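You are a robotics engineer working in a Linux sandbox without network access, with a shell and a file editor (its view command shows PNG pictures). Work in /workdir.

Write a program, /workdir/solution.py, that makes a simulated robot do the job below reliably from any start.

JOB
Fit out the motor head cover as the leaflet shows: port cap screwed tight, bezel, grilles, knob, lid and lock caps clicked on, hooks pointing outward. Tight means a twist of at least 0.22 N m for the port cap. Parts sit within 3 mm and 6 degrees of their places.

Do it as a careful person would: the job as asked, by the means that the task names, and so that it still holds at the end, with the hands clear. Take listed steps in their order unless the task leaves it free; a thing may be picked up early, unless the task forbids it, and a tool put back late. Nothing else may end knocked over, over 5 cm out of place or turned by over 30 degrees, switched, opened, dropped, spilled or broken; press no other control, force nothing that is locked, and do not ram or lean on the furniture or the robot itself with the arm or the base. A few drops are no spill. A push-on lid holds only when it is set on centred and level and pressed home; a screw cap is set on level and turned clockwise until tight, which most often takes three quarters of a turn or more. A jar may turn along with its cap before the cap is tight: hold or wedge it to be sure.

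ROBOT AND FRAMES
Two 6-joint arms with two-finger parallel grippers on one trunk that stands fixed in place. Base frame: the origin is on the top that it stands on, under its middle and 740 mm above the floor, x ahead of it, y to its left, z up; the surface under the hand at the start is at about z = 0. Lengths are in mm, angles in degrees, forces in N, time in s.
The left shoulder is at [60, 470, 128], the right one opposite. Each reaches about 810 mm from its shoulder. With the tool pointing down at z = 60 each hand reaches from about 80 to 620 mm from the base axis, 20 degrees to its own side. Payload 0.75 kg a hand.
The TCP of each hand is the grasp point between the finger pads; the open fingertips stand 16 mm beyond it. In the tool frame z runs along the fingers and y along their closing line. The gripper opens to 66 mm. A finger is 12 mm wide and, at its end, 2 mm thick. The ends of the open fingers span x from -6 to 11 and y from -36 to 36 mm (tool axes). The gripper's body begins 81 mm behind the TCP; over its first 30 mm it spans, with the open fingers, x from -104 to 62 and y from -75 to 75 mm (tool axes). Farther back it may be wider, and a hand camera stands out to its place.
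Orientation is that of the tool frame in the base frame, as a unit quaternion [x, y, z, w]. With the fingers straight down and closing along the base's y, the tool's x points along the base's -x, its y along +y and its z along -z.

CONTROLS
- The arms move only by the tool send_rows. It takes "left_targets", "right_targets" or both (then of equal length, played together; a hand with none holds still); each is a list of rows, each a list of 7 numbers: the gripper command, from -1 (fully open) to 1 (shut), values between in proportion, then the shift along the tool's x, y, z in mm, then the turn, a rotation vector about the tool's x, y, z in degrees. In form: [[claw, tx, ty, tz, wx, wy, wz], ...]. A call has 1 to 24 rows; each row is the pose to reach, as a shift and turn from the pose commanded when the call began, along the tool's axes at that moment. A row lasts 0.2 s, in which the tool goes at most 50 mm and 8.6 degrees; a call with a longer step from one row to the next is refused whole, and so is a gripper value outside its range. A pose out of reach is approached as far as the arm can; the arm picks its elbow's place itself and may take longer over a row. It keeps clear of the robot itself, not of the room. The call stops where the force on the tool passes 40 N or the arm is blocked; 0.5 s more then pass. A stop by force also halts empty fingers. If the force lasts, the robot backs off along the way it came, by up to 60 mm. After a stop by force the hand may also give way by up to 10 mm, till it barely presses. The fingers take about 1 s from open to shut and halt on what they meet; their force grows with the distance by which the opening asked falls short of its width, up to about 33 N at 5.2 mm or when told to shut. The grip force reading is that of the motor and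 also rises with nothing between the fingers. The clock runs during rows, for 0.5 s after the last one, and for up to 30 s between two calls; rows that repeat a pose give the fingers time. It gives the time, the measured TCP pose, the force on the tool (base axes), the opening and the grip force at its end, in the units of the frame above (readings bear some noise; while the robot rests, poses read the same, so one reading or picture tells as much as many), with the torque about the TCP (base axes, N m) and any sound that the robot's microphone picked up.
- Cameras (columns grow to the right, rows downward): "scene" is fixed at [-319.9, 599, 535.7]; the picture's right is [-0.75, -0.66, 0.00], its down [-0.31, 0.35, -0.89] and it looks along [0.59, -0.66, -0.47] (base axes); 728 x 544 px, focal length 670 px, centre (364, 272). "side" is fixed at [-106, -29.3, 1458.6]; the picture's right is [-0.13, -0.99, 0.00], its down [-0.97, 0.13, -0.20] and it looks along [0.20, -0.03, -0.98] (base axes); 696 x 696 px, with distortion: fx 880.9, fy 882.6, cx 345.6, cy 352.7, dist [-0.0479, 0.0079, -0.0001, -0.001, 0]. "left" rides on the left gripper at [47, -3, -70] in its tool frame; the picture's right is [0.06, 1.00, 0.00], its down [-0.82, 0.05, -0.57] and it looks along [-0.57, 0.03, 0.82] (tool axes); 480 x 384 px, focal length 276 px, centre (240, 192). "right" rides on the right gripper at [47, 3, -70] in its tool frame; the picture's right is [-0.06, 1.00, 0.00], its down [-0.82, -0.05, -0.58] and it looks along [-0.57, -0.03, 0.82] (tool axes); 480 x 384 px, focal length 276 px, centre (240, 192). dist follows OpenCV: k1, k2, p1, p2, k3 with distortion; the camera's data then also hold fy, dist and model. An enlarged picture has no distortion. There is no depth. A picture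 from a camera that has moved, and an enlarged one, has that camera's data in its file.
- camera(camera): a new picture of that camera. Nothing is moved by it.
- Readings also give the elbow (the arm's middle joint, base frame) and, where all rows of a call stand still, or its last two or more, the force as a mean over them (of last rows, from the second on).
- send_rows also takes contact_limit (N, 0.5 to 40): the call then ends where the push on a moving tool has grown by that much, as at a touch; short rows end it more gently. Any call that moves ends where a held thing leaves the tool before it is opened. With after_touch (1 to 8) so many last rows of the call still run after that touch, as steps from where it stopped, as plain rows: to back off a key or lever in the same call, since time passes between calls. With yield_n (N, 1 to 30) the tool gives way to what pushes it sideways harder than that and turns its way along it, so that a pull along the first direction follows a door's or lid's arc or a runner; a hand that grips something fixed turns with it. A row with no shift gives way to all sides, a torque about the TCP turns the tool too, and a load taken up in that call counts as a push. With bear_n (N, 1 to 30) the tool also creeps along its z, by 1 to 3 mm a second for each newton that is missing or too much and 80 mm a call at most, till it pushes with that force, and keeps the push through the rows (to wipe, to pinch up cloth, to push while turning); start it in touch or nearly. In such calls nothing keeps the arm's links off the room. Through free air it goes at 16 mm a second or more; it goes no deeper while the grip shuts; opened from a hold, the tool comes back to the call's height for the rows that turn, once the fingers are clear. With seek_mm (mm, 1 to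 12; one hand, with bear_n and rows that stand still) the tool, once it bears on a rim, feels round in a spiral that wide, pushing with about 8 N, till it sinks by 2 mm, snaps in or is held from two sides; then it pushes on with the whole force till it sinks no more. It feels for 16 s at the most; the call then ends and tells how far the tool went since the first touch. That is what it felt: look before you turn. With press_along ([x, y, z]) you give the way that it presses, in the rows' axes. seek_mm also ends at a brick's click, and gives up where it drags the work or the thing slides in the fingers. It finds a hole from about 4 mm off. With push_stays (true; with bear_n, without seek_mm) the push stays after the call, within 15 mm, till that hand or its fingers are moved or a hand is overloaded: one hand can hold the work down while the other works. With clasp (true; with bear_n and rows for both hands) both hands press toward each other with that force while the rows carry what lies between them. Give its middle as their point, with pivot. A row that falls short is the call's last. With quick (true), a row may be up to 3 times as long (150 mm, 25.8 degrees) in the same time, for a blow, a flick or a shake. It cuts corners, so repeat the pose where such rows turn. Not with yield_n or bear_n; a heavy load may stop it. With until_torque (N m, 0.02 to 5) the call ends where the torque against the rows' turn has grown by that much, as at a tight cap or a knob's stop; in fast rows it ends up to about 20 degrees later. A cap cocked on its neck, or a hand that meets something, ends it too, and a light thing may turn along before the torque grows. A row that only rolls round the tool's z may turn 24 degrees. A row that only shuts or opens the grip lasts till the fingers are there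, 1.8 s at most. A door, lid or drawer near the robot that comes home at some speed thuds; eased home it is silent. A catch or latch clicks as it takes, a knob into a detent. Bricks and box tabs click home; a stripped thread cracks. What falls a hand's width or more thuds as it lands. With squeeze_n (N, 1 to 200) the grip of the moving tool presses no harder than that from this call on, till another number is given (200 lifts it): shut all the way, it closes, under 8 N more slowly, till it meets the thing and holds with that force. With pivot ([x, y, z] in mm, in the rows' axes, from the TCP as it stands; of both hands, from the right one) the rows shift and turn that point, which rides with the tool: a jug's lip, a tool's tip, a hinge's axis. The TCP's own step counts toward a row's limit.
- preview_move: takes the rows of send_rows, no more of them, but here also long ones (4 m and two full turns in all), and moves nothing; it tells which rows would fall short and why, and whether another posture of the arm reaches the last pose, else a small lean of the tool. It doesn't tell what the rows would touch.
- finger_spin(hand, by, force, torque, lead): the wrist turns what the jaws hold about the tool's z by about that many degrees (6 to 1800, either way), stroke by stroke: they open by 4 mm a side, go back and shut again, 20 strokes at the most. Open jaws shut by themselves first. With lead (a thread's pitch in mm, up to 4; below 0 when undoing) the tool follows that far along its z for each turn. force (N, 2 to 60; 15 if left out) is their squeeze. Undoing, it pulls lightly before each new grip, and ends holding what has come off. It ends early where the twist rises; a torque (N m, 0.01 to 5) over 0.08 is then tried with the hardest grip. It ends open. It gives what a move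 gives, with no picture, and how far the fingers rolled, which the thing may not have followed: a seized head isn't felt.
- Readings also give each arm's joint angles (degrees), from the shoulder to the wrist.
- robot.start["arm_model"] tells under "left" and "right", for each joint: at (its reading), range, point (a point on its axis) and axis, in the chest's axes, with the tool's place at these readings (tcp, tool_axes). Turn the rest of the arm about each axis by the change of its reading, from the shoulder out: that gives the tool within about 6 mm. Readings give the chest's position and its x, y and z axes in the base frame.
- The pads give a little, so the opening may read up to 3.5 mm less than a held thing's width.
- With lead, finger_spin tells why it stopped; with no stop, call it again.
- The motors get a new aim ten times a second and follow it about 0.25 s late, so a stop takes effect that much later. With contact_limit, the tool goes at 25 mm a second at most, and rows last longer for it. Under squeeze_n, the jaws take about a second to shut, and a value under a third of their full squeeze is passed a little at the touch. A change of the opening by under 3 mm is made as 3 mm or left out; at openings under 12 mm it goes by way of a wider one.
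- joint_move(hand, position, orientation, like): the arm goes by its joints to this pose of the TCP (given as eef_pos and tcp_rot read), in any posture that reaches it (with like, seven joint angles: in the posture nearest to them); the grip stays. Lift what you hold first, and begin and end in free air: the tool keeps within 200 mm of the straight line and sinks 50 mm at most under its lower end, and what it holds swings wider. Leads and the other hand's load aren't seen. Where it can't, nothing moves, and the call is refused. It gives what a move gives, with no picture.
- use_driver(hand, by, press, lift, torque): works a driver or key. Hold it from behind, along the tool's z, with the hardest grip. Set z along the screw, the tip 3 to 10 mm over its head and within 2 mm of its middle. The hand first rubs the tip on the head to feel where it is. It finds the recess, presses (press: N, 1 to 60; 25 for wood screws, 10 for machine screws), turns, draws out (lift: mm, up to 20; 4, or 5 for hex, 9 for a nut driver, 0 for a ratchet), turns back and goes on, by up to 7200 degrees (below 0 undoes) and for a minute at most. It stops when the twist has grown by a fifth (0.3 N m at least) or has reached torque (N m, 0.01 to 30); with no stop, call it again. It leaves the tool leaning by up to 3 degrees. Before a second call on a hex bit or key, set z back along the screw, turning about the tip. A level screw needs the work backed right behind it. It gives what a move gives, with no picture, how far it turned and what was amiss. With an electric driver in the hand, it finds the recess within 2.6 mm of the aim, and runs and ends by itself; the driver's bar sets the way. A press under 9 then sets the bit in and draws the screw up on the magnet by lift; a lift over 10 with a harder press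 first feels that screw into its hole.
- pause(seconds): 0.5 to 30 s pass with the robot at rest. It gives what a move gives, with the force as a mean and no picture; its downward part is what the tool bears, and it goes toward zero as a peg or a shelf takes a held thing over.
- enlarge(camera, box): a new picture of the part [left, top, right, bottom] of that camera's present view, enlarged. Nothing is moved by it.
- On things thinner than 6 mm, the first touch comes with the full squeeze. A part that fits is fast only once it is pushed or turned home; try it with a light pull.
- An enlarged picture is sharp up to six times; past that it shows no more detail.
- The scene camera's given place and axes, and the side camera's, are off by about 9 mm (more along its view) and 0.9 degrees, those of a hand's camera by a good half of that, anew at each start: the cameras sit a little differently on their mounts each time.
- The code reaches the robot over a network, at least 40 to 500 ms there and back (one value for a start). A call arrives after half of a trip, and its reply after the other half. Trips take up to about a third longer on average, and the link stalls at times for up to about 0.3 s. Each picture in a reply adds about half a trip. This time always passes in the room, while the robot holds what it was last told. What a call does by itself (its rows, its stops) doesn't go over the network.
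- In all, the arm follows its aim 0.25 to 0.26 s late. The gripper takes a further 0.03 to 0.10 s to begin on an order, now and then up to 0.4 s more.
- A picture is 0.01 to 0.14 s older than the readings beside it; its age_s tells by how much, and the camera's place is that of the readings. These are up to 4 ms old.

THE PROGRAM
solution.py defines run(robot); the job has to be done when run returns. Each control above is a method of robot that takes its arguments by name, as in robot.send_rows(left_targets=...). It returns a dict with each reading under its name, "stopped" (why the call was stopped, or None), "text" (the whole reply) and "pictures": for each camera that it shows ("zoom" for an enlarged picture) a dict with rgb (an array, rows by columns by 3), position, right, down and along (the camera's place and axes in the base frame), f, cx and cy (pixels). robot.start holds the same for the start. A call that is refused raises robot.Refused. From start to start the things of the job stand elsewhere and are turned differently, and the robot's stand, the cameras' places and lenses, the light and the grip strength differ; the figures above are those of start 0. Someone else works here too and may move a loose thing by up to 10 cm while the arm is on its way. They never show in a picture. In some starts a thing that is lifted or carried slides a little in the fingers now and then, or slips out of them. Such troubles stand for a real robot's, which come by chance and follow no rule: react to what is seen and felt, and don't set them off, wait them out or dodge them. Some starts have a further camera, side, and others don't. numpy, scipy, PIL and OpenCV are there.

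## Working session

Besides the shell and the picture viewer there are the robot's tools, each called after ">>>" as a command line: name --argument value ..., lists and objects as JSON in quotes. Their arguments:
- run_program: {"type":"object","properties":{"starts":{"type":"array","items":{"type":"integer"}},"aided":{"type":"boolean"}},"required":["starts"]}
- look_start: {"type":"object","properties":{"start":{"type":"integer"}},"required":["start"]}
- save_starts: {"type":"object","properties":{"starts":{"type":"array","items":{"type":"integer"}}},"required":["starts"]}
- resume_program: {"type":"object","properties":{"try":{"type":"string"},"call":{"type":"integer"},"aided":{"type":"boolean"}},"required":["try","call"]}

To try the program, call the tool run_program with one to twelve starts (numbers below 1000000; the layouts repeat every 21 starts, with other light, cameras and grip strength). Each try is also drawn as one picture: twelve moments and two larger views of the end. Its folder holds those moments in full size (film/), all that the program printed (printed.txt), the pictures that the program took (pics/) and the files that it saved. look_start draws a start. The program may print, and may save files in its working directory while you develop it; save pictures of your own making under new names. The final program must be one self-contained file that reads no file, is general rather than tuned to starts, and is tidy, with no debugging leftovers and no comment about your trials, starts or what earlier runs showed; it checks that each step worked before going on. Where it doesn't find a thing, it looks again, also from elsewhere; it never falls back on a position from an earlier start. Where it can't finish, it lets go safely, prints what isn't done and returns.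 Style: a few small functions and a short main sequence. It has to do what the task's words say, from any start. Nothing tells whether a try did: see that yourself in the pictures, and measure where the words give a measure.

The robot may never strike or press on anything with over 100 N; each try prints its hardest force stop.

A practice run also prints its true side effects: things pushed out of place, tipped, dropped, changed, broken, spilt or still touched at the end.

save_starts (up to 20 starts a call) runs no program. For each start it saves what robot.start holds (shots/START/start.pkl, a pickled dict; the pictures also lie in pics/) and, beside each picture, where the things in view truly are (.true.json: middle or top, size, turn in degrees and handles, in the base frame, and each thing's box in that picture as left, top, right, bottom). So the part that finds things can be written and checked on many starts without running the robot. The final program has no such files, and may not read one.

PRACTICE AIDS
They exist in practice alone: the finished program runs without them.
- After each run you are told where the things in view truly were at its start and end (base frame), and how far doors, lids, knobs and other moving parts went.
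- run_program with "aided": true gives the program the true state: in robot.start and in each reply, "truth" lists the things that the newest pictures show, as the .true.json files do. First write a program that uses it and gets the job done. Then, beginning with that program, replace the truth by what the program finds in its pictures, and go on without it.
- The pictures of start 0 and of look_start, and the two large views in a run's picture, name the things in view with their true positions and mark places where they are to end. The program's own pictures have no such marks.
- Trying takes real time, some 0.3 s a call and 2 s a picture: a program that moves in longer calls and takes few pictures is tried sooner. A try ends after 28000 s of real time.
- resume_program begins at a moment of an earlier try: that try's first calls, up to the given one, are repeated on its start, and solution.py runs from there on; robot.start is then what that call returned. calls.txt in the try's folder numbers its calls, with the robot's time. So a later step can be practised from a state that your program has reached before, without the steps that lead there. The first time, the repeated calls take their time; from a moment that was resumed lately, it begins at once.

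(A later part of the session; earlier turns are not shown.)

```bash
cd /workdir && cat src/g_find.py src/h_plan.py
```

```text
# ---------------------------------------------------------------- finding the things

def find_leaflet(pictures):
    """The pose of the leaflet's stand, from the dark drawings of the cover on it."""
    drawings = [(163, 42), (82, 42), (-19, 52), (-142, 47), (163, 219), (-79, 219), (-160, 219)]
    drawings += [(u, 131) for u in (163, 82, 0, -81, -161)]
    dark = [(u + du, v + dv) for u, v in drawings for du, dv in ((-26, 0), (26, 0), (0, -22), (0, 22))]
    light = [(u + du, v - 30) for u, v in drawings for du in (-33, 33)] + [(u, v) for u in (-208, 208) for v in (42, 131)]
    marks = apply(turn('y', 28), [(0, u, v) for u, v in dark + light])
    signs = np.r_[-np.ones(len(dark)), np.ones(len(light))]
    best, steps = np.array([250., 0., 0.]), np.array([10., 10., 3.])
    for counts in (10, 22, 10), (3, 3, 3):
        guesses = best + steps * (np.indices(2 * np.array(counts) + 1).reshape(3, -1).T - counts)
        points = np.array([apply(shift(x, y) @ turn('z', yaw), marks) for x, y, yaw in guesses])
        votes = 0
        for picture in pictures:
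            shade = np.tanh(((picture.rgb / picture.white).min(2) - .65) / .1) * ~picture.silhouette([picture.fingers], 2)
            shade = np.pad(cv2.GaussianBlur(shade, (0, 0), 2)[1:-1, 1:-1], 1).astype('f4')
            votes = votes + sample(shade, picture.project(apply(inv(picture.pose), points))) @ signs
        best, steps = guesses[np.argmax(votes)], steps / 3
    return shift(*best[:2]) @ turn('z', best[2])


def blockers_in(picture, world, but=None):
    back = inv(picture.pose)
    return [picture.fingers] + [(shape, back @ pose, 0.) for shape, pose in world.bodies(but)]


def on_level(picture, pixels, height):
    """Where the rays through pixels meet a level plane."""
    rays = np.c_[(pixels - picture.centre) / picture.f, np.ones(len(pixels))] @ picture.pose[:3, :3].T
    return picture.pose[:3, 3] + rays * ((height - picture.pose[2, 3]) / np.minimum(rays[:, 2:], -1e-3))


def patches(picture, paint, blockers):
    """The pixels of each patch of this colour, or of edges for PLAIN, that belongs to nothing known."""
    free = ~picture.silhouette(blockers, 3)
    busy = free & (picture.paint == paint) & ((paint != PLAIN) | (norm(picture.grain, axis=2) > .45))
    busy = cv2.morphologyEx(busy.astype('u1'), cv2.MORPH_CLOSE, np.ones((5, 5)))
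    for contour in cv2.findContours(busy, cv2.RETR_EXTERNAL, cv2.CHAIN_APPROX_SIMPLE)[0]:
        hull = cv2.convexHull(contour)
        if cv2.contourArea(hull) > 40:
            pixels = np.argwhere(free & cv2.dilate(cv2.fillConvexPoly(0 * busy, hull, 1), np.ones((11, 11))))[:, ::-1]
            tiles = (pixels // 120) @ [1, 9] * (len(pixels) > 12000 and paint in (PLAIN, DARK))
            yield from (pixels[tiles == tile] for tile in np.unique(tiles))


def likeness(picture, kind, pose):
    """How well the colours agree with a part at this pose, from 0 to 1; a tipped part may hide a small mark."""
    mask = picture.silhouette([(kind.shape, inv(picture.pose) @ pose)]) & ~picture.silhouette([picture.fingers])
    share = (picture.paint[mask] == kind.paint).sum() / (kind.share * mask.sum() + 1)
    return np.clip(share, .75 * (kind.share < .25 and tilt_of(pose) > 45), 1.)


def slide(picture, kind, pixels, rest):
    """For each turn of a part that rests in some way, the score and pose with its middle at the best of the pixels."""
    middle = [0, 0, kind.height / 2]
    spot = on_level(picture, pixels.mean(0)[None], apply(rest, middle)[2])[0]
    scale = picture.f / apply(inv(picture.pose), spot)[2]
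    painted = (picture.paint[pixels[:, 1], pixels[:, 0]] == kind.paint).sum() / scale ** 2
    expected = (.7 if tilt_of(rest) < 45 else .15) * kind.share * kind.width * kind.radius
    near = kind.radius + 30 < picture.f / scale and norm(spot - picture.pose[:3, 3]) < 460
    if not near or painted < expected or (norm(spot[:2]) < 150) != (spot[2] > DECK):
        return
    blur = max(1., kind.radius * scale / 14)
    grain = cv2.GaussianBlur(picture.grain, (0, 0), blur) * max(1, blur / 1.5)
    pixels = pixels[((pixels - pixels[0]) % round(1.4 * blur) == 0).all(1)]
    period = 360 if abs(rest[2, 2]) < .5 else kind.period or 1
    for yaw in wrap(np.arange(0, period, 15 if kind.radius < 50 else 10), period):
        pose = inv(picture.pose) @ shift(*spot[:2]) @ turn('z', yaw) @ rest
        points, along, _ = kind.shape.outline(inv(pose)[:3, 3], kind.radius * scale / 6 / picture.f)
        across = np.cross(apply(pose, points), along @ pose[:3, :3].T)
        angles = 2 * np.arctan2(across[:, 1], across[:, 0])
        template = picture.project(apply(pose, points)) - picture.project(apply(pose, middle))
        scores = np.tensordot(sample(grain, pixels[:, None] + template), np.c_[np.cos(angles), np.sin(angles)])
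        place = on_level(picture, pixels[[scores.argmax()]], spot[2])[0]
        yield scores.max() / len(angles), shift(*place[:2]) @ turn('z', yaw) @ rest


def candidates(world, kind, pictures, rest, count):
    """The likeliest few parts of a kind that rest in some way, each fitted to one picture."""
    guesses, tried = [], []
    beneath = [COVER, COVER_BODY, *(other.shape for other in PARTS if other.paint != kind.paint)] * int(rest[2, 3] > DECK)
    for picture in pictures:
        for pixels in patches(picture, kind.paint, [body for body in blockers_in(picture, world) if body[0] not in beneath]):
            best = sorted(slide(picture, kind, pixels, rest), key=lambda guess: -guess[0])[:3]
            guesses += [(score * likeness(picture, kind, pose), pose, picture) for score, pose in best]
    for _, pose, picture in sorted(guesses, key=lambda guess: -guess[0]):
        thing = Thing(kind, pose)
        taken = not beneath and world.clearance(np.array([[*thing.middle[:2], 8]])) < .3 * kind.width
        if not taken and len(tried) < count and not any(alike(kind, pose, other, 12, 20) for other in tried):
            tried.append(pose)
            yield Thing(kind, measure([picture], world, thing, lying(2, 6)).pose)


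def measure(pictures, world, thing, slack, frame=None, guess=None):
    """Fits a thing with a slack about a frame of its own, or else a level one; the score includes the colours."""
    kind, pose = thing.kind, thing.pose if guess is None else guess
    if frame is None:
        frame = inv(pose) @ shift(*apply(pose, [0, 0, kind.height / 2]))
    nearer = (apply(inv(pose), pictures[0].pose[:3, 3]) - [0, 0, kind.height * .7]) * .15 / kind.radius
    views = [(picture, blockers_in(picture, world, thing)) for picture in pictures]
    found = fit(views, kind.shape, pose, doubt(slack, frame), 60, nearer * (len(pictures) == 1))
    found.score *= max(likeness(picture, kind, found.pose) for picture in pictures)
    return found


def settle(pictures, world, thing):
    """The best fit of a thing near its pose, sought from several places since rows of slats or ribs mislead."""
    found = Fit(thing.pose)
    steps = apply(turn('z', yaw_of(thing.pose)), [(x, y, 0) for x in (0, -11, 11) for y in (0, -11, 11)])
    for _ in range(3):
        start = found.pose
        found = max((measure(pictures, world, thing, lying(3, 6), guess=shift(*step) @ start) for step in steps),
                    key=lambda fit: fit.score)
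        if norm((found.pose - start)[:3, 3]) < 5:
            break
    return found


def lying(distance, angle):
    """The slack of a thing that stays on what it stands on."""
    return [distance, distance, .7, .2, .2, angle]


def view_of(picture, world, thing):
    """How good a picture's view of a thing is: the share of it that shows, less for a far one."""
    pose = inv(picture.pose) @ thing.pose
    shown = in_view(picture, apply(pose, thing.kind.shape.corners), blockers_in(picture, world, thing)).mean()
    return shown * min(1., 330 / norm(pose[:3, 3]))


def judge(pictures, world, thing, fallen):
    """Scores a supposed thing by the best views of it; gives the weight of the evidence and these views."""
    views = sorted(((view_of(picture, world, thing), picture) for picture in pictures), key=lambda view: -view[0])
    weights = {picture: view for view, picture in views[:4 if fallen else 3] if view > (.4 if fallen else .6)}
    slacks = [lying(thing.kind.radius / 8, 6)] * round(thing.kind.radius / 45)
    slacks += [[distance] * 3 + [angle] * 3 for distance, angle in ((6, 15), (3, 10), (1, 4)) if fallen]
    for slack in slacks if weights else ():
        thing.pose = measure(list(weights), world, thing, slack).pose
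    fits = [measure([picture], world, thing, lying(1 if fallen else 4, 3)) for picture in weights]
    shares = np.array([*weights.values()]) / (sum(weights.values()) + (.4 if fallen else .1))
    thing.score = shares @ [found.score for found in fits]
    corners = apply(thing.pose, thing.kind.shape.corners)
    sunk = -min(corners[:, 2].min(), COVER_BODY.distance(corners).min())
    note(LAST.__setitem__(slice(None), [(w, f.score, f.count) for w, f in zip(weights.values(), fits)])) if 'LAST' in globals() else 0
    belief = (shares @ [found.count for found in fits]) ** .3 * np.clip(1.4 - sunk / 8, 0, 1) * (1 + .1 * (tilt_of(thing.pose) < 45))
    return thing.score * (belief if fallen else 1), list(weights)


def find(world, kind, pictures, fallen=False):
    """The likeliest part of a kind, besides those known: standing on the bench or, if fallen, anyhow and anywhere."""
    sides = [('x', 0), ('x', 180), ('x', 90), ('y', 90), ('x', -90), ('y', -90)][:1 if kind.wall else 3 + int(kind.period // 120)]
    rests = [shift(z=level) @ kind.resting(turn(*side)) for level in (0, DECK + 3, DECK + 22) for side in sides]
    best, most, views = Thing(kind, np.eye(4)), 0., []
    for rest in rests if fallen else rests[:1]:
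        for thing in candidates(world, kind, pictures, rest, 6 if rest is rests[0] else 4):
            weight, seen = judge(pictures, world, thing, fallen)
            if weight > most and all(other.kind is not kind or norm(other.middle - thing.middle) > 12 for other in world.things):
                best, most, views = thing, weight, seen
    if views:
        best.pose = settle(views, world, best).pose
    return best


def alike(kind, pose, other, distance, angle):
    """Whether two poses of a part are the same within these bounds."""
    gap = inv(pose) @ other
    return norm(gap[:3, 3]) < distance and max(tilt_of(gap), abs(wrap(yaw_of(gap), kind.period or 1e-3))) < angle


def park(arms, world, but=None):
    for arm in arms:
        rest = polar(arm, 5, 270, 200, -25)
        if arm is not but and norm((arm.tool - rest)[:3, 3]) > 40:
            arm.follow(route(arm, world, rest, 66, margin=25))


def look_round(arm, world, aside=0):
    """Pictures of all of the bench on the arm's side; the last one is toward the leaflet."""
    views = [polar(arm, bearing - aside, radius + 3 * aside, 220, -15) for bearing, radius in
             ((68, 350), (92, 310), (100, 170), (60, 170), (20, 170), (-15, 180), (-3, 370), (22, 380), (45, 380))]
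    arm.set_opening(66)
    arm.follow(route(arm, world, views[0], 66, margin=25))
    pictures = [arm.look()]
    for view in *views[1:], pointing([40, 130 * arm.side, 230], -35 * arm.side, 5):
        arm.follow(arm.swing(arm.tool, view))
        pictures.append(arm.look())
    return pictures


def look_at(arms, world, spot):
    """Close pictures of a spot from several sides, taken by the nearer arm."""
    arm, pictures = min(arms, key=lambda arm: norm(spot[:2] - arm.model.base[:2, 3])), []
    park(arms, world, but=arm)
    arm.set_opening(66)
    for heading in (-120, -40, 40, 120):
        views = (arm.sighting(spot, distance, heading * share, lean)
                 for share in (1, .7) for distance in (185, 235) for lean in (10, 0, -15, -30))
        view = next((view for view in views if awkwardness(arm, view) < 30 and world.hand_clearance(view, 66) > 25), None)
        if view is not None:
            arm.follow(route(arm, world, view, 66, margin=25))
            pictures.append(arm.look())
    return pictures


def take_stock(world, pictures):
    """Adds the missing parts that the pictures show standing on the bench."""
    for kind in PARTS:
        if world.missing(kind):
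            thing = find(world, kind, pictures)
            note(f'   found {kind.name} {thing.score:.2f}', thing.pose[:3, 3]) if thing.score < .35 or len(pictures) < 19 else 0
            world.things += [thing] * int(thing.score > .24)


def find_fallen(arms, world, kind, spot):
    """Adds a fallen part if close pictures show it near a spot."""
    for _ in range(3):
        thing = find(world, kind, look_at(arms, world, spot), True)
        note(f'   [{arms[0].robot.n}] fallen {kind.name} {thing.score:.2f}', thing.middle, thing.pose[2, :3])
        if thing.score < .15 or norm(thing.middle - spot) < 35:
            break
        spot = thing.middle
    world.things += [thing] * int(thing.score > .27)


def search(arms, world, kind):
    """The loose parts of a kind; where one is missing, the arms look for it: where it fell, then all round."""
    if kind in world.falls and world.missing(kind):
        find_fallen(arms, world, kind, world.falls[kind])
    for aside in (0, 10):
        pictures = []
        for arm in sorted(arms, key=lambda arm: norm(arm.tool[:2, 3])):
            if world.missing(kind):
                park(arms, world, but=arm)
                pictures += look_round(arm, world, aside)
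                if kind not in world.falls:
                    take_stock(world, pictures)
        if world.missing(kind):
            find_fallen(arms, world, kind, find(world, kind, pictures, True).middle)
    return world.loose(kind)


def survey(arms, world):
    pictures = []
    for arm in arms:
        arm.reset(arm.joints(shift(z=20) @ arm.tool))
        calibrate_mount(arm)
    for arm in arms:
        calibrate(arm, world)
        pictures += look_round(arm, world)
        park([arm], world)
    world.fixtures['leaflet'] = LEAFLET, find_leaflet(pictures[9::10])
    take_stock(world, pictures)
    for kind in PARTS:
        search(arms, world, kind)


# ---------------------------------------------------------------- choosing grasps

@dataclass(eq=False)
class Seat:
    kind: Kind
    pose: np.ndarray
    rim: float          # how far above its seat the part stands on the rim of its guide
    inside: float       # how far above its seat it is surely in that guide
    snaps: bool = False


def on_deck(x, y, z=0., yaw=0.):
    return shift(x, y, DECK + z) @ turn('z', yaw)


SEATS = [Seat(SEAL, on_deck(100, 0), 20, 18.2), Seat(CAP, on_deck(100, 0, 9), 11, 9.6),
         *(Seat(FILTER, on_deck(52, y), 10, 5) for y in (62, -62)),
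         *(Seat(GRILLE, on_deck(52, y), 10, 6, True) for y in (62, -62)),
         *(Seat(kind, on_deck(ROW, y), 9, 4.5) for kind, y in
           ((RED_SWITCH, 63), (GREEN_SWITCH, 35), (LENS, 11), (CONTROLLER, -17), (OUTLET, -55))),
         Seat(BEZEL, on_deck(ROW, 0), 11, 5, True),
         Seat(KNOB, on_deck(ROW, -17, 22), 10, 6, True), Seat(LID, on_deck(ROW, -55, 21), 9, 5.5, True),
         Seat(HANDLE, on_deck(0, 0), 18.7, 8),
         *(Seat(LOCK, on_deck(0, y, 8), 10.7, 6.5, True) for y in (80, -80)),
         Seat(HOOK, on_deck(0, 117, yaw=180), 16, 7), Seat(HOOK, on_deck(0, -117), 16, 7)]
LEANS = np.array([0, 5, 10, -10, 15, 20, -20, 25, 30, 35, 40])


@dataclass(eq=False)
class Plan:
    cost: float = np.inf
    arm: Arm = None
    thing: Thing = None
    grasp: np.ndarray = None    # the tool's pose in the part's frame
    span: float = 0.            # the part's size between the fingers
    opening: float = 66.
    goal: np.ndarray = None


def awkwardness(arm, tool):
    """What speaks against working at a pose: infinite where it, or the way up from it, is out of reach."""
    if not (arm.reaches(tool) and arm.reaches(shift(z=35) @ tool)):
        return np.inf
    q, balls = arm.joints(tool), hand_balls(66)[:12]
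    from_shoulder = (norm(apply(inv(arm.model.base) @ tool, balls[:, :3])[:, :2], axis=1) - balls[:, 3]).min()
    return (abs(q[3]) / 10 + abs(q[5]) / 15 + max(0., 65 - q[2]) ** 2 / 60 + max(0., 30 - q[4]) / 2
            + max(0., 130 - from_shoulder) + sum(20 * max(0., 1 - norm(q - other) / 25) for other in arm.mishaps))


def holds(arm, world, thing, pose, lean, spares, limit):
    """The cost, heading and opening of each way to hold a part at a pose with the tool leaning so much against it."""
    kind, found, best = thing.kind, [], []
    sways = (-35, 0, 35) if kind in (SEAL, CAP) and pose[2, 3] > DECK + 5 else (0,)
    for yaw in kind.spans:
        tool, lengthwise = pose @ kind.grasp(yaw, lean), yaw % 180 == 0 and not kind.round
        cost = (180 - tilt_of(tool)) ** 2 / 80 + 10 * lengthwise
        if cost < limit and tilt_of(tool) > 125 and not (kind.stem and lengthwise and not 45 < abs(lean) < 115):
            found.append((cost + max(awkwardness(arm, pose @ kind.grasp(yaw + sway, lean)) for sway in sways), yaw, tool))
    for cost, yaw, tool in sorted(found, key=lambda way: way[0]):
        if cost >= (min(best)[0] if best and kind.round else limit):
            break
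        shut = apply(shift(z=-4) @ tool, hand_balls(0)[:, :3])
        between = world.clearance(shut[shut[:, 2] > Thing(kind, pose).top + 10], 0, thing)
        for spare in spares:
            opening = min(66, kind.spans[yaw] + spare)
            room = min(between, *(world.hand_clearance(shift(z=z) @ tool, opening, thing) for z in (0, 25)))
            if room > 0:
                best.append((cost + max(0., 6 - room) ** 2 + (spares[0] - spare) / 2, yaw, opening))
            if room > 6:
                break
    return sorted(best)


def plan(arms, world, thing, start, goal, limit=np.inf, leans=LEANS):
    """The best way to take a part from one pose to another with one grasp, if there is one under a limit of cost."""
    kind, best = thing.kind, Plan(limit)
    for lean, arm in itertools.product(leans, arms):
        ends = holds(arm, world, thing, goal, lean, [8], best.cost)
        starts = holds(arm, world, thing, start, lean, [22, 15, 9], best.cost - ends[0][0]) if ends else []
        for (first, yaw, opening), (last, end, _) in itertools.product(starts, ends):
            if first + last < best.cost and (kind.round or end == yaw):
                best = Plan(first + last, arm, thing, kind.grasp(yaw, lean), kind.spans[yaw], opening,
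                            goal @ turn('z', end - yaw))
    return best


def free_spots(world, thing, key, rests=None):
    """Poses with room for a part on the bench or the deck, at places well apart, in the order of a key of the place.

    The part stands upright, unless rests gives other poses for a place.
    """
    kind, taken = thing.kind, []
    upright = [turn('z', yaw) for yaw in range(0, 1 if kind.round else 360, 45)]
    low, high = kind.shape.corners.min(0), kind.shape.corners.max(0)
    block = np.mgrid[low[0]:high[0]:4j, low[1]:high[1]:11j, low[2]:high[2]:3j].reshape(3, -1).T
    places = [np.array([x, y, DECK * (np.hypot(x, y) < 155)]) for x in range(-300, 200, 15) for y in range(-420, 421, 15)
              if abs(np.hypot(x, y) - 155) > 25 + kind.radius]
    for place in sorted(places, key=key):
        if all(norm(place - other) > 35 for other in taken):
            poses = [shift(*place) @ rest for rest in (rests(place) if rests else upright)
                     if world.clearance(apply(rest, block) * [1, 1, 0] + place + [0, 0, 8], 7 if place[2] else 12, thing) > 0]
            taken += [place] * bool(poses)
            yield from poses


def relay(arms, world, thing, goal, limit):
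    """The first half of the best way to a goal by a place where the part is set down and taken anew."""
    def farness(place):
        return max(norm(place[:2] - arm.model.base[:2, 3]) for arm in arms) - place[2]

    best = Plan(limit)
    for spot in itertools.islice(free_spots(world, thing, farness), 8 if thing.kind.round else 64):
        second = plan(arms, world, thing, spot, goal, best.cost)
        first = plan(arms, world, thing, thing.pose, spot, 2 * (best.cost - second.cost))
        if first.arm:
            best, first.cost = first, first.cost / 2 + second.cost
    return best


def turning_spots(arm, world, thing, heading, quarters, lean):
    """Poses of a part, tipped toward a heading by quarter turns, at which an arm can well hold it with this lean."""
    def rests(place):
        tipped = thing.kind.resting(turn('y', 90 * quarters) @ turn('z', -heading))
        return [turn('z', arm.bearing(place) + swing) @ tipped for swing in (0, 80, -80, 125, -125)]

    def farness(place):
        return abs(norm(place[:2] - arm.model.base[:2, 3]) - 380) + norm(place - thing.middle) / 10

    for spot in itertools.islice(free_spots(world, thing, farness, rests), 400):
        tool = spot @ thing.kind.grasp(heading, lean)
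        if awkwardness(arm, tool) < 20 and world.hand_clearance(shift(z=3) @ tool, 66, thing) > 6:
            yield spot


def righting(arms, world, thing):
    """The next move to stand a fallen part up: a quarter turn of the wrist, or else to a place with room for that."""
    kind, quarters, ways = thing.kind, round(tilt_of(thing.pose) / 90), [Plan()]
    lean = 90 * quarters - 38
    for arm in arms:
        for cost, heading, opening in holds(arm, world, thing, thing.pose, lean, [15, 9], 50)[:1]:
            spots = itertools.islice(turning_spots(arm, world, thing, heading, quarters - 1, lean), 1)
            ways += [Plan(cost, arm, thing, kind.grasp(heading, lean), kind.spans[heading], opening, spot) for spot in spots]
    for arm in arms * (len(ways) == 1):
        heading = min(kind.spans, key=lambda yaw: (thing.pose @ turn('z', yaw))[2, 0] + .2 * (yaw % 180 == 0))
        spots = itertools.islice(turning_spots(arm, world, thing, heading, quarters, lean), 3)
        ways += [plan(arms, world, thing, thing.pose, spot, leans=90 * quarters + LEANS) for spot in spots]
    return min(ways, key=lambda way: way.cost)
```

```bash
cd /workdir && cat src/i_hold.py src/j_job.py
```

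```text
# ---------------------------------------------------------------- taking and setting down

STEADY, SLIPPED = [.15, .15, .15, .15, .15, .15], [3, .5, 3, 1, 6, 1]
TIGHT = .22 + .2        # N m; the reading also holds the wrist's friction


def close_up(arm, thing):
    """A picture enlarged round a thing."""
    pixels = arm.view.project(apply(inv(arm.model.camera(arm.q)) @ thing.pose, thing.kind.shape.corners))
    half = arm.view.size / 2 * max(.4, ((np.ptp(pixels, axis=0) + 60) / arm.view.size).max())
    if half[0] > .42 * arm.view.size[0]:
        return arm.look()
    middle = ((pixels.min(0) + pixels.max(0)) / 2).clip(half, arm.view.size - half)
    return arm.look([*(middle - half), *(middle + half)])


def best_of(*fits):
    """The first of some fits, unless a later one is clearly better."""
    note('    fits', *['%.2f' % found.score for found in fits], to_vector(inv(fits[0].pose) @ fits[-1].pose))
    return functools.reduce(lambda best, other: other if other.score > 1.2 * best.score else best, fits)


def track_cover(arm, world):
    """Follows the cover, which has some play in its ring."""
    picture = arm.look()
    held = [(arm.hold.thing.kind.shape, inv(picture.pose) @ arm.hold.pose, 2.)] if arm.hold else []
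    found = fit([(picture, [picture.fingers, *held])], world, np.eye(4), doubt([1.5, 1.5, 0, 0, 0, .7]))
    note(f'   [{picture.n}] cover {found.score:.2f} n={found.count}', to_vector(found.pose)[[0, 1, 5]], to_vector(found.pose @ world.cover)[[0, 1, 5]])
    if found.score > .25 and found.count > 60:
        world.move_cover(found.pose)


class Hold:
    """A part between the fingers."""

    def __init__(self, arm, world, thing):
        self.arm, self.world, self.thing, self.grasp = arm, world, thing, inv(thing.pose) @ arm.tool

    @property
    def pose(self):
        return self.arm.tool @ inv(self.grasp)

    @property
    def foot(self):
        return inv(self.grasp)[:3, 3]

    def check(self, *slacks):
        """Looks how the part sits in the fingers."""
        self.thing.pose = self.pose
        picture = close_up(self.arm, self.thing)
        self.thing.pose = self.pose
        pinch = inv(self.pose) @ shift(*apply(self.arm.tool, TIP - [0, 0, 4])) @ turn('z', yaw_of(self.arm.tool @ DOWN))
        found = best_of(*(measure([picture], self.world, self.thing, slack, pinch) for slack in slacks))
        note(f'   [{picture.n}] held', to_vector(inv(self.pose @ pinch) @ found.pose @ pinch))
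        if found.score > .15:
            self.thing.pose, self.grasp = found.pose, inv(found.pose) @ self.arm.tool

    def carry(self, pose):
        self.arm.follow(route(self.arm, self.world, pose @ self.grasp, self.arm.opening, self.thing, self.grasp))

    def stir(self, pose, radius):
        """Rubs the part once round a small circle about a pose, so that it can drop into its guide."""
        angles = np.arange(10) * np.pi / 4 + np.arctan2(*(self.pose - pose)[1::-1, 3])
        twist = 15 * radius / max(self.thing.kind.radius, 25)
        poses = [shift(radius * np.cos(a), radius * np.sin(a)) @ pose @ turn('z', twist * np.sin(1.5 * a)) for a in angles]
        self.arm.bear([self.arm.steer(pose @ self.grasp, self.foot, self.arm.q) for pose in poses], 2, self.foot)

    def lower(self, goal, seat):
        """Lets the part down from above its guide, stirring it where it is held up; tells whether it got in."""
        arm, rim, radius = self.arm, shift(z=seat.rim) @ goal @ self.grasp, 0.
        arm.poise(rim, self.foot, 9)
        note('    poise', to_vector(inv(goal) @ self.pose) - [0, 0, seat.rim + 9, 0, 0, 0])
        arm.sink(rim, self.foot, 3.5)
        for _ in range(30):
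            height = self.pose[2, 3] - goal[2, 3]
            note(f'    stir {radius:.1f}', to_vector(inv(goal) @ self.pose))
            if height < seat.inside or arm.clicked:
                return True
            if radius > 4:
                break
            if radius:
                self.stir(shift(z=height) @ goal, radius)
            else:
                arm.bear([arm.joints(shift(z=max(0, height - step)) @ goal @ self.grasp) for step in (0, 1.5, 3)], 1, self.foot)
            radius = 0. if self.pose[2, 3] - goal[2, 3] < height - 1.2 else radius + .9
        return False

    def release(self):
        self.arm.bear([self.arm.q] * 2)
        self.thing.pose = self.pose
        self.arm.grip(self.arm.opening + 9)
        self.arm.hold = None
        lift_clear(self.arm, self.world, self.thing.top - apply(self.arm.tool, TIP)[2] + 21)


def lift_clear(arm, world, height):
    """Raises the hand by a height, or by more where it needs that to open wide, and opens it."""
    while height < 90 and world.hand_clearance(shift(z=height) @ arm.tool, 66) < 8:
        height += 10
    arm.follow(arm.line(arm.tool, shift(z=height) @ arm.tool, 6))
    arm.grip(66)


def confirm(world, thing, found):
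    """Takes over a fit of a thing, or forgets the thing if it isn't there."""
    if found.score < np.clip(.65 * thing.score, .18, .4):
        world.things.remove(thing)
        raise Trouble(f'the {thing.kind.name} is not where it was')
    thing.pose = found.pose


def track(arm, world, thing):
    """Brings the pose of a loose thing up to date."""
    before, found = thing.pose, settle([arm.look()], world, thing)
    note(f'   [{arm.robot.n}] track {found.score:.2f}/{thing.score:.2f}', to_vector(inv(thing.pose) @ found.pose), 'z %.1f' % found.pose[2, 3])
    confirm(world, thing, found)
    if not alike(thing.kind, before, thing.pose, 7, 12):
        raise Trouble(f'the {thing.kind.name} has moved')


def take(world, way):
    arm, thing, kind = way.arm, way.thing, way.thing.kind
    clear, beyond = thing.top - apply(thing.pose @ way.grasp, TIP)[2] + 10, 0.
    arm.set_opening(66)
    arm.follow(route(arm, world, shift(z=clear + 30) @ thing.pose @ way.grasp, 66))
    track(arm, world, thing)
    arm.set_opening(way.opening)
    arm.poise(thing.pose @ way.grasp, TIP, clear)
    found = measure([close_up(arm, thing)], world, thing, lying(1.5, 2))
    note(f'   [{arm.robot.n}] near {found.score:.2f}', to_vector(inv(thing.pose) @ found.pose), 'z %.1f' % found.pose[2, 3])
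    confirm(world, thing, found)
    for _ in range(3):
        above = arm.sink(thing.pose @ way.grasp, TIP, beyond)
        note('    down', apply(arm.tool, TIP) - apply(thing.pose @ way.grasp, TIP), to_vector(inv(arm.tool) @ thing.pose @ way.grasp)[3:])
        beyond += .7 * above
        if not 1.5 < above < 6:
            break
    if above > 4:
        raise Trouble(f'the fingers do not get down to the {kind.name}')
    arm.bear([arm.q])
    arm.grip(0)
    note('    opening', arm.opening, way.span)
    if abs(arm.opening + 1 - way.span) > 3:
        arm.grip(way.opening)
        raise Trouble(f'the {kind.name} does not sit in the fingers')
    arm.hold = Hold(arm, world, thing)
    arm.hold.check([.5, 1.5, .3, .3, .3, 2])
    return arm.hold


def set_down(hold, pose):
    hold.carry(shift(z=20) @ pose)
    hold.check(STEADY, SLIPPED)
    hold.arm.poise(pose @ hold.grasp, hold.foot, 10)
    hold.arm.sink(pose @ hold.grasp, hold.foot, 3.5)
    hold.release()
    hold.thing.pose = shift(*hold.thing.pose[:2, 3] - pose[:2, 3]) @ pose


def insert(hold, seat, place):
    """Sets a held part into its guide, at a place given in the cover's frame."""
    arm, world = hold.arm, hold.world
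    if seat.kind is CAP and alike(CAP, hold.pose, world.cover @ place, seat.inside - 2, 8):
        return
    hold.carry(shift(z=seat.rim + 14) @ world.cover @ place)
    arm.clicked = False
    for _ in range(4):
        hold.check(STEADY, SLIPPED)
        track_cover(arm, world)
        if hold.lower(world.cover @ place, seat):
            return
        arm.follow(arm.line(arm.tool, shift(z=seat.rim + 12) @ world.cover @ place @ hold.grasp, 5))
    raise Trouble(f'the {seat.kind.name} does not go in')


def press(arm, pose, point, forces):
    """Presses toward a pose, harder whenever nothing gives, till it clicks; gives how far above it the point ends."""
    for force in forces:
        height = np.inf
        while -2 < arm.above(pose, point) < height - 1 and not arm.clicked:
            height = arm.above(pose, point)
            try:
                arm.bear([arm.joints(shift(z=max(0, height - step)) @ pose) for step in (2, 4)], force, point)
            except Trouble:
                return height
            note('    press', force, apply(arm.tool, point) - apply(pose, point), arm.reply[arm.hand + '_ft_force'])
    return arm.above(pose, point)


def press_on_top(arm, world, thing, goal, forces):
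    """Presses a part with the ends of both fingers, one of them on its high side if it leans."""
    kind, ways = thing.kind, []
    opening = 38 if kind.wall else max(kind.width - 19, 4)
    for heading, lean in itertools.product(range(0, 360, 15) if kind.round else (-90, 90), range(0, 41, 5)):
        corner = np.array([7 if lean else 1.5, 0, TIP[2]])
        tool = goal @ pointing([0, 0, kind.height], heading, lean) @ shift(*TIP - corner)
        cost = awkwardness(arm, tool) + lean ** 2 / 40 + 200 * abs(thing.pose[:2, 2] @ tool[:2, 0])
        if cost < np.inf:
            ways.append((cost + 3 * max(0., 4 - world.hand_clearance(tool, opening, thing)) ** 2, tool, corner))
    if not ways:
        raise Trouble(f'the top of the {kind.name} is out of reach')
    _, tool, corner = min(ways, key=lambda way: way[0])
    top = shift(z=max(0., thing.top - goal[2, 3] - kind.height)) @ tool
    arm.set_opening(opening)
    arm.follow(route(arm, world, shift(z=18) @ top, 66))
    arm.poise(top, corner, 8)
    arm.sink(top, corner, 3)
    note('    touch', apply(arm.tool, corner) - apply(tool, corner), arm.opening, 'lean %.0f' % (180 - tilt_of(tool)), thing.pose[:2, 2] @ tool[:2, :2])
    height = press(arm, tool, corner, forces)
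    arm.bear([arm.q] * 2)
    lift_clear(arm, world, 25)
    return height


def screw_on(hold, goal):
    """Turns the held cap clockwise, stroke by stroke, till it stands and the twist is well over what is asked."""
    arm = hold.arm
    heading, lean = yaw_of(hold.grasp @ DOWN), 180 - tilt_of(hold.grasp)
    grasps = {angle: shift(z=3) @ goal @ CAP.grasp(heading + angle, lean) for angle in range(110, -111, -5)}
    costs = {angle: awkwardness(arm, tool) + 99 * (hold.world.hand_clearance(tool, 60, hold.thing) < 2)
             for angle, tool in grasps.items()}
    beyond = [angle for angle, cost in costs.items() if cost > costs[0] + 12]
    first, last = min([115, *(angle for angle in beyond if angle > 20)]), max([-115, *(angle for angle in beyond if angle < -20)])
    stroke = [shift(z=hold.pose[2, 3] - goal[2, 3]) @ goal @ turn('z', angle) @ hold.grasp for angle in range(0, last, -5)]
    for _ in range(1100 // (first - last - 10)):
        for k in range(1, len(stroke), 4):
            arm.follow([arm.joints(tool) for tool in stroke[k:k + 4]], 3, hold.foot)
            note('    turn', k, to_vector(inv(stroke[k:k + 4][-1]) @ arm.tool), arm.reply[arm.hand + '_moment'], arm.reply[arm.hand + '_ft_force'])
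            if arm.reply[arm.hand + '_moment'][2] > TIGHT:
                return
        stroke = [grasps[angle] for angle in range(first - 5, last, -5)]
        arm.bear([arm.q])
        arm.grip(60)
        arm.follow([arm.joints(shift(z=3) @ tool) for tool in stroke[::-1]])
        arm.sink(stroke[0], TIP)
        arm.grip(0)
    raise Trouble('the port cap does not get tight')


# ---------------------------------------------------------------- the job

def bring(arms, world, seat):
    """Takes a part for a seat, by way of another place where that is easier; gives the hold and the place on the cover."""
    goal = shift(z=seat.inside) @ world.cover @ seat.pose
    for detours in range(6)[::-1]:
        things = search(arms, world, seat.kind)
        way = min([Plan(), *(plan(arms, world, thing, thing.pose, goal) for thing in things)], key=lambda way: way.cost)
        relays = [righting(arms, world, thing) if tilt_of(thing.pose) > 45 else
                  relay(arms, world, thing, goal, min(way.cost - 20, 150)) for thing in things if way.cost > 40 and detours]
        first = min([way, *(other for other in relays if other.arm)], key=lambda way: way.cost)
        if not first.arm:
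            raise Trouble(f'no {seat.kind.name} can be ' + ('reached' if things else 'found'))
        note('==', seat.kind.name, first.arm.hand, 'lean %.0f open %.0f cost %.0f' % (180 - tilt_of(first.grasp), first.opening, way.cost), 'RELAY %.0f' % first.cost if first is not way else '', int(time.time() - T0))
        park(arms, world, but=first.arm)
        first.arm.mishaps += [first.arm.joints(pose @ first.grasp) for pose in (first.thing.pose, first.goal)]
        hold = take(world, first)
        if first is way:
            return hold, seat.pose @ inv(goal) @ way.goal
        set_down(hold, first.goal)


def inspect(arm, world, thing, goal):
    """Looks where a part that has been let go is; gives its pose relative to its goal."""
    picture = close_up(arm, thing)
    found = best_of(measure([picture], world, thing, [1, 1, 1, .7, .7, 6 if thing.kind.round else 1], guess=goal),
                    measure([picture], world, thing, [2, 2, 4, 5, 5, 6]))
    note(f'   [{picture.n}] SEAT', thing.kind.name, arm.clicked, to_vector(inv(goal) @ found.pose))
    thing.score = 0.
    confirm(world, thing, found)
    return inv(goal) @ found.pose


def fit_part(arms, world, seat):
    hold, place = bring(arms, world, seat)
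    insert(hold, seat, place)
    arm, thing, goal, felt = hold.arm, hold.thing, world.cover @ place, np.inf
    try:
        if seat.kind is CAP:
            screw_on(hold, goal)
        elif seat.kind is not SEAL:
            felt = press(arm, goal @ hold.grasp, hold.foot, (6, 12, 17) if seat.snaps else (3,))
    finally:
        hold.release()
    for presses in range(6 if seat.kind is SEAL else 3)[::-1]:
        if seat.kind in (SEAL, CAP):
            track_cover(arm, world)
        goal = world.cover @ place
        off = inspect(arm, world, thing, goal)
        centred, level, low = norm(off[:2, 3]) < 4, tilt_of(off) < 4.5, off[2, 3] < (4 if felt < 1.5 else 2)
        if centred and level and low and (arm.clicked or not seat.snaps):
            thing.pose, thing.fitted = goal @ turn('z', yaw_of(off) * seat.kind.round), seat
            return
        if not (presses and centred) or seat.kind is CAP or off[2, 3] > seat.inside + 1.5 or tilt_of(off) > 15:
            raise Trouble(f'the {seat.kind.name} is not seated')
        hard = seat.snaps or seat.kind is SEAL and level and off[2, 3] < 12
        felt = press_on_top(arm, world, thing, goal, (8, 15, 20, 24, 27, 30) if hard else (2, 8, 14))


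def review(arms, world):
    """Looks the cover over from both sides; a part that has left its seat counts as missing again."""
    pictures = []
    for arm, x in itertools.product(arms[::-1], (-50, 40)):
        tip = np.array([x, 90 * arm.side, 145])
        park(arms, world, but=arm)
        arm.follow(route(arm, world, pointing(tip, arm.bearing(tip), 25), 66))
        pictures.append(arm.look())
    for thing in [thing for thing in world.things if thing.fitted]:
        scores = [measure([picture], world, thing, lying(1.5, 2)).score for picture in pictures
                  if view_of(picture, world, thing) > .3]
        note('   review', thing.kind.name, np.array(scores))
        if max(scores, default=1) < .18:
            world.things.remove(thing)


def empty_seats(world):
    return [seat for seat in SEATS if all(thing.fitted is not seat for thing in world.things)]


def recover(arm, world):
    """Sets down what the hand still holds, and gets it clear."""
    hold = arm.hold
    if hold and arm.opening > 2:
        for spot in free_spots(world, hold.thing, lambda place: norm(place - hold.pose[:3, 3]) + 3 * place[2]):
            if awkwardness(arm, spot @ hold.grasp) < 25 and world.hand_clearance(spot @ hold.grasp, 66, hold.thing) > 5:
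                set_down(hold, spot)
                break
    elif hold:
        arm.hold = None
        world.things.remove(hold.thing)
        x, y = hold.pose[:2, 3]
        world.falls[hold.thing.kind] = np.array([x, y, 12 + DECK * (np.hypot(x, y) < 140)])
        lift_clear(arm, world, 60)
    if world.hand_clearance(arm.tool, 66) < 15:
        lift_clear(arm, world, 25)


def persist(arms, world, step, *arguments):
    """Tries a step again after each trouble, six times at the most."""
    for arm in arms:
        arm.mishaps.clear()
    for left in range(6)[::-1]:
        try:
            for arm in arms:
                recover(arm, world)
            return step(arms, world, *arguments)
        except Trouble as trouble:
            note('TROUBLE', str(trouble)[:200])
            if not left:
                raise


def run(robot):
    arms, world = [Arm(robot, 'left'), Arm(robot, 'right')], World()
    note(DATA.update(world=world, arms=arms) or '')
    try:
        survey(arms, world)
        note('found', len(world.things), dump('models', {a.hand: a.model.__dict__ for a in arms}) or '')
        for _ in range(3):
            for seat in empty_seats(world):
                persist(arms, world, fit_part, seat)
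            persist(arms, world, review)
            if not empty_seats(world):
                break
    except Trouble as trouble:
        print('Stopped:', trouble)
    try:
        persist(arms, world, park)
    except Trouble as trouble:
        print('The hands could not be parked:', trouble)
    missing = ', '.join(seat.kind.name for seat in empty_seats(world))
    print('Not fitted: ' + missing if missing else 'All parts are fitted.')
```

```bash
cd /workdir && cat dev/drops.py dev/hooks.py dev/ed.py dev/build.py; cat dev/t28.py; sed -n '/^def search/,/^def survey/p' src_023/g_find.py
```

```text
RS=np.random.default_rng(int(time.time()*1e3)%2**31); DATA.update(rate=.55,armed=False)
_carry=Hold.carry
def carry(self,pose):
    if DATA['armed']:
        DATA['armed']=False; arm=self.arm
        path=route(arm,self.world,pose@self.grasp,arm.opening,self.thing,self.grasp); k=int(RS.integers(1,len(path)-1))
        arm.follow(path[:k]); arm.set_opening(arm.opening+6); arm.follow(path[k:k+2]); arm.grip(0)
        print('DROP',self.thing.kind.name,k,len(path),self.pose[:3,3]); DATA['dropped']=True
        raise Trouble('dropped')
    _carry(self,pose)
Hold.carry=carry
class Skip(Exception): pass
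_fit_part=fit_part
def fit_part(arms,world,seat):
    try: return _fit_part(arms,world,seat)
    except Trouble as t:
        if 'can be' in str(t): print('TROUBLE',t); raise Skip
        raise
_persist=persist
def persist(arms,world,step,*a):
    if step is not fit_part: return _persist(arms,world,step,*a)
    if DATA.get(id(a[0])): return
    DATA[id(a[0])]=1; DATA['armed']=RS.random()<DATA['rate']; DATA['dropped']=False
    need={KNOB:CONTROLLER,LID:OUTLET,LOCK:HANDLE}.get(a[0].kind)
    if need and not any(t.kind is need and t.fitted for t in world.things): return
    try: _persist(arms,world,step,*a); print('RESULT ok',a[0].kind.name,DATA['dropped'])
    except (Trouble,Skip): print('RESULT fail',a[0].kind.name,DATA['dropped'])
tagged('look_at',lambda *a:'fallen'); 
_lr=look_round
def look_round(*a):
    if DATA['tag']=='fallen': DATA['tag']='search'
    return _lr(*a)
import pickle,time,traceback,builtins
np.set_printoptions(precision=2,suppress=True,linewidth=220)
LOG=open('log.txt','w'); T0=time.time(); DATA={}
def print(*a): builtins.print(*a,file=LOG,flush=True)
def dump(name,x): pickle.dump(x,open(name+'.pkl','wb'))
class Spy:
    def __init__(s,robot): s.r=robot; s.n=0; s.start=robot.start; s.Refused=robot.Refused; s.truth={}; s.note(robot.start)
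    def note(s,r):
        s.last=r
    def __getattr__(s,name):
        def call(**k):
            if time.time()-T0>DATA.get('limit',3600): print('WATCHDOG'); raise SystemExit
            r=getattr(s.r,name)(**k); s.n+=1; s.note(r)
            extra={k:v for k,v in r.items() if not k.startswith(('left','right','chest')) and k not in('t','text','pictures','truth','taken','stops so far') and v}
            if extra and name!='preview_move': print(f'  [{s.n}] {name}',extra)
            if name=='send_rows' and 'out of reach' in r['text']: print(f'  [{s.n}] SHORT',[l for l in r['text'].split(chr(10)) if 'reach' in l])
            return r
        return call
_look=Arm.look
def look(self,window=None):
    p=_look(self,window); p.n=self.robot.n
    d=dict(next(iter(self.robot.last['pictures'].values()))); d['rgb']=cv2.imencode('.png',d['rgb'])[1]
    dump('p%04d'%p.n,dict(data=d,hand=self.hand,q=p.q,pose=p.pose,opening=p.opening,mount=self.model.mount,truth=self.robot.last.get('truth'),tag=DATA.get('tag'),
        things=[(t.kind.name,t.pose,bool(t.fitted)) for t in DATA['world'].things] if 'world' in DATA else []))
    return p
Arm.look=look
note=print
def sub(p,*pairs):
    p='/workdir/'+p; s=open(p).read()
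    for a,b in pairs:
        assert s.count(a)==1,(p,s.count(a),a)
        s=s.replace(a,b)
    open(p,'w').write(s)
def redef(p,name,text):
    """Replaces a top-level def/class or a method (name with leading spaces)."""
    import re
    p='/workdir/'+p; s=open(p).read(); ind=len(name)-len(name.lstrip())
    m=list(re.finditer(r'^'+' '*ind+r'(def|class) '+name.strip()+r'\b.*\n(( {%d,}.*)?\n)*'%(ind+1),s,re.M)); assert len(m)==1,(name,len(m)); m=m[0]
    old=m.group(0); tail=old[len(old.rstrip('\n')):]
    open(p,'w').write(s[:m.start()]+(text.strip('\n')+tail if text else '')+s[m.end():])
import sys,glob,re
src=''.join(open(f).read() for f in sorted(glob.glob('/workdir/src/[a-z]_*.py')))
if 'hooks' not in sys.argv: src=re.sub(r'^ *note\(.*\n','',src,flags=re.M)
for f in sys.argv[1:]: src+='\n\n'+open('/workdir/dev/'+f+'.py').read()
compile(src,'solution.py','exec'); open('/workdir/solution.py','w').write(src)
from lib import *
D=[load(f) for f in sorted(glob.glob('/tmp/cand_*.pkl'))]; D=[d for d in D if d[4]>=0 and d[3][2]<95]
def right(k,T,c,tilt):
    t=tilt_of(T)
    if k is SEAL: t,tilt=min(t,180-t),min(tilt,180-tilt)
    return norm(apply(T,(k.shape.corners.min(0)+k.shape.corners.max(0))/2)-c)<(16 if k is HOOK else 9) and abs(t-tilt)<10
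X=[]
for R,ns,name,c,tilt,C in D:
    k=KN[name]; rows=[]
    for T,s,V,tw,cl in C:
        if not V or tw<12: continue
        V=np.array(V); P=apply(T,k.shape.corners); sunk=min(P[:,2].min(),COVER_BODY.distance(P).min()); w=V[:,0]/(V[:,0].sum()+.4)
        rows.append((right(k,T,c,tilt),s,w@V[:,2],w@(V[:,1]*V[:,2]),sunk,tilt_of(T),len(V),cl,V[:,1].min()))
    X.append((f'{R[9:]}:{ns[-1]}{name[:4]}',np.array(rows).reshape(-1,9)))
print(len(X),'no right candidate:',[n for n,r in X if not r[:,0].any()])
X=[(n,r) for n,r in X if r[:,0].any()]
print('sunk of right',np.percentile([r[r[:,0]>0][r[r[:,0]>0,1].argmax(),4] for n,r in X],[0,2,5,25,50,95]))
def test(label,f): print(label,[n for n,r in X if not r[np.argmax(f(*r.T[1:])),0]])
test('mean',lambda s,n,sn,z,t,v,cl,mn:s)
for z0 in(-3,-4):
  for up in(1,1.1,1.2):
    for e in(0,.3,.6): test(f'z{z0} up{up} e{e}',lambda s,n,sn,z,t,v,cl,mn:s*n**e*np.clip(1+(z-z0)/8,0,1)*np.where(t<45,up,1))
def search(arms, world, kind):
    """The loose parts of a kind; where none is known, the arms look round for one."""
    for aside, arm in itertools.product((0, 10), sorted(arms, key=lambda arm: norm(arm.tool[:2, 3]))):
        if not world.loose(kind):
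            park(arms, world, but=arm)
            take_stock(world, look_round(arm, world, aside))
    return world.loose(kind)


def survey(arms, world):
```

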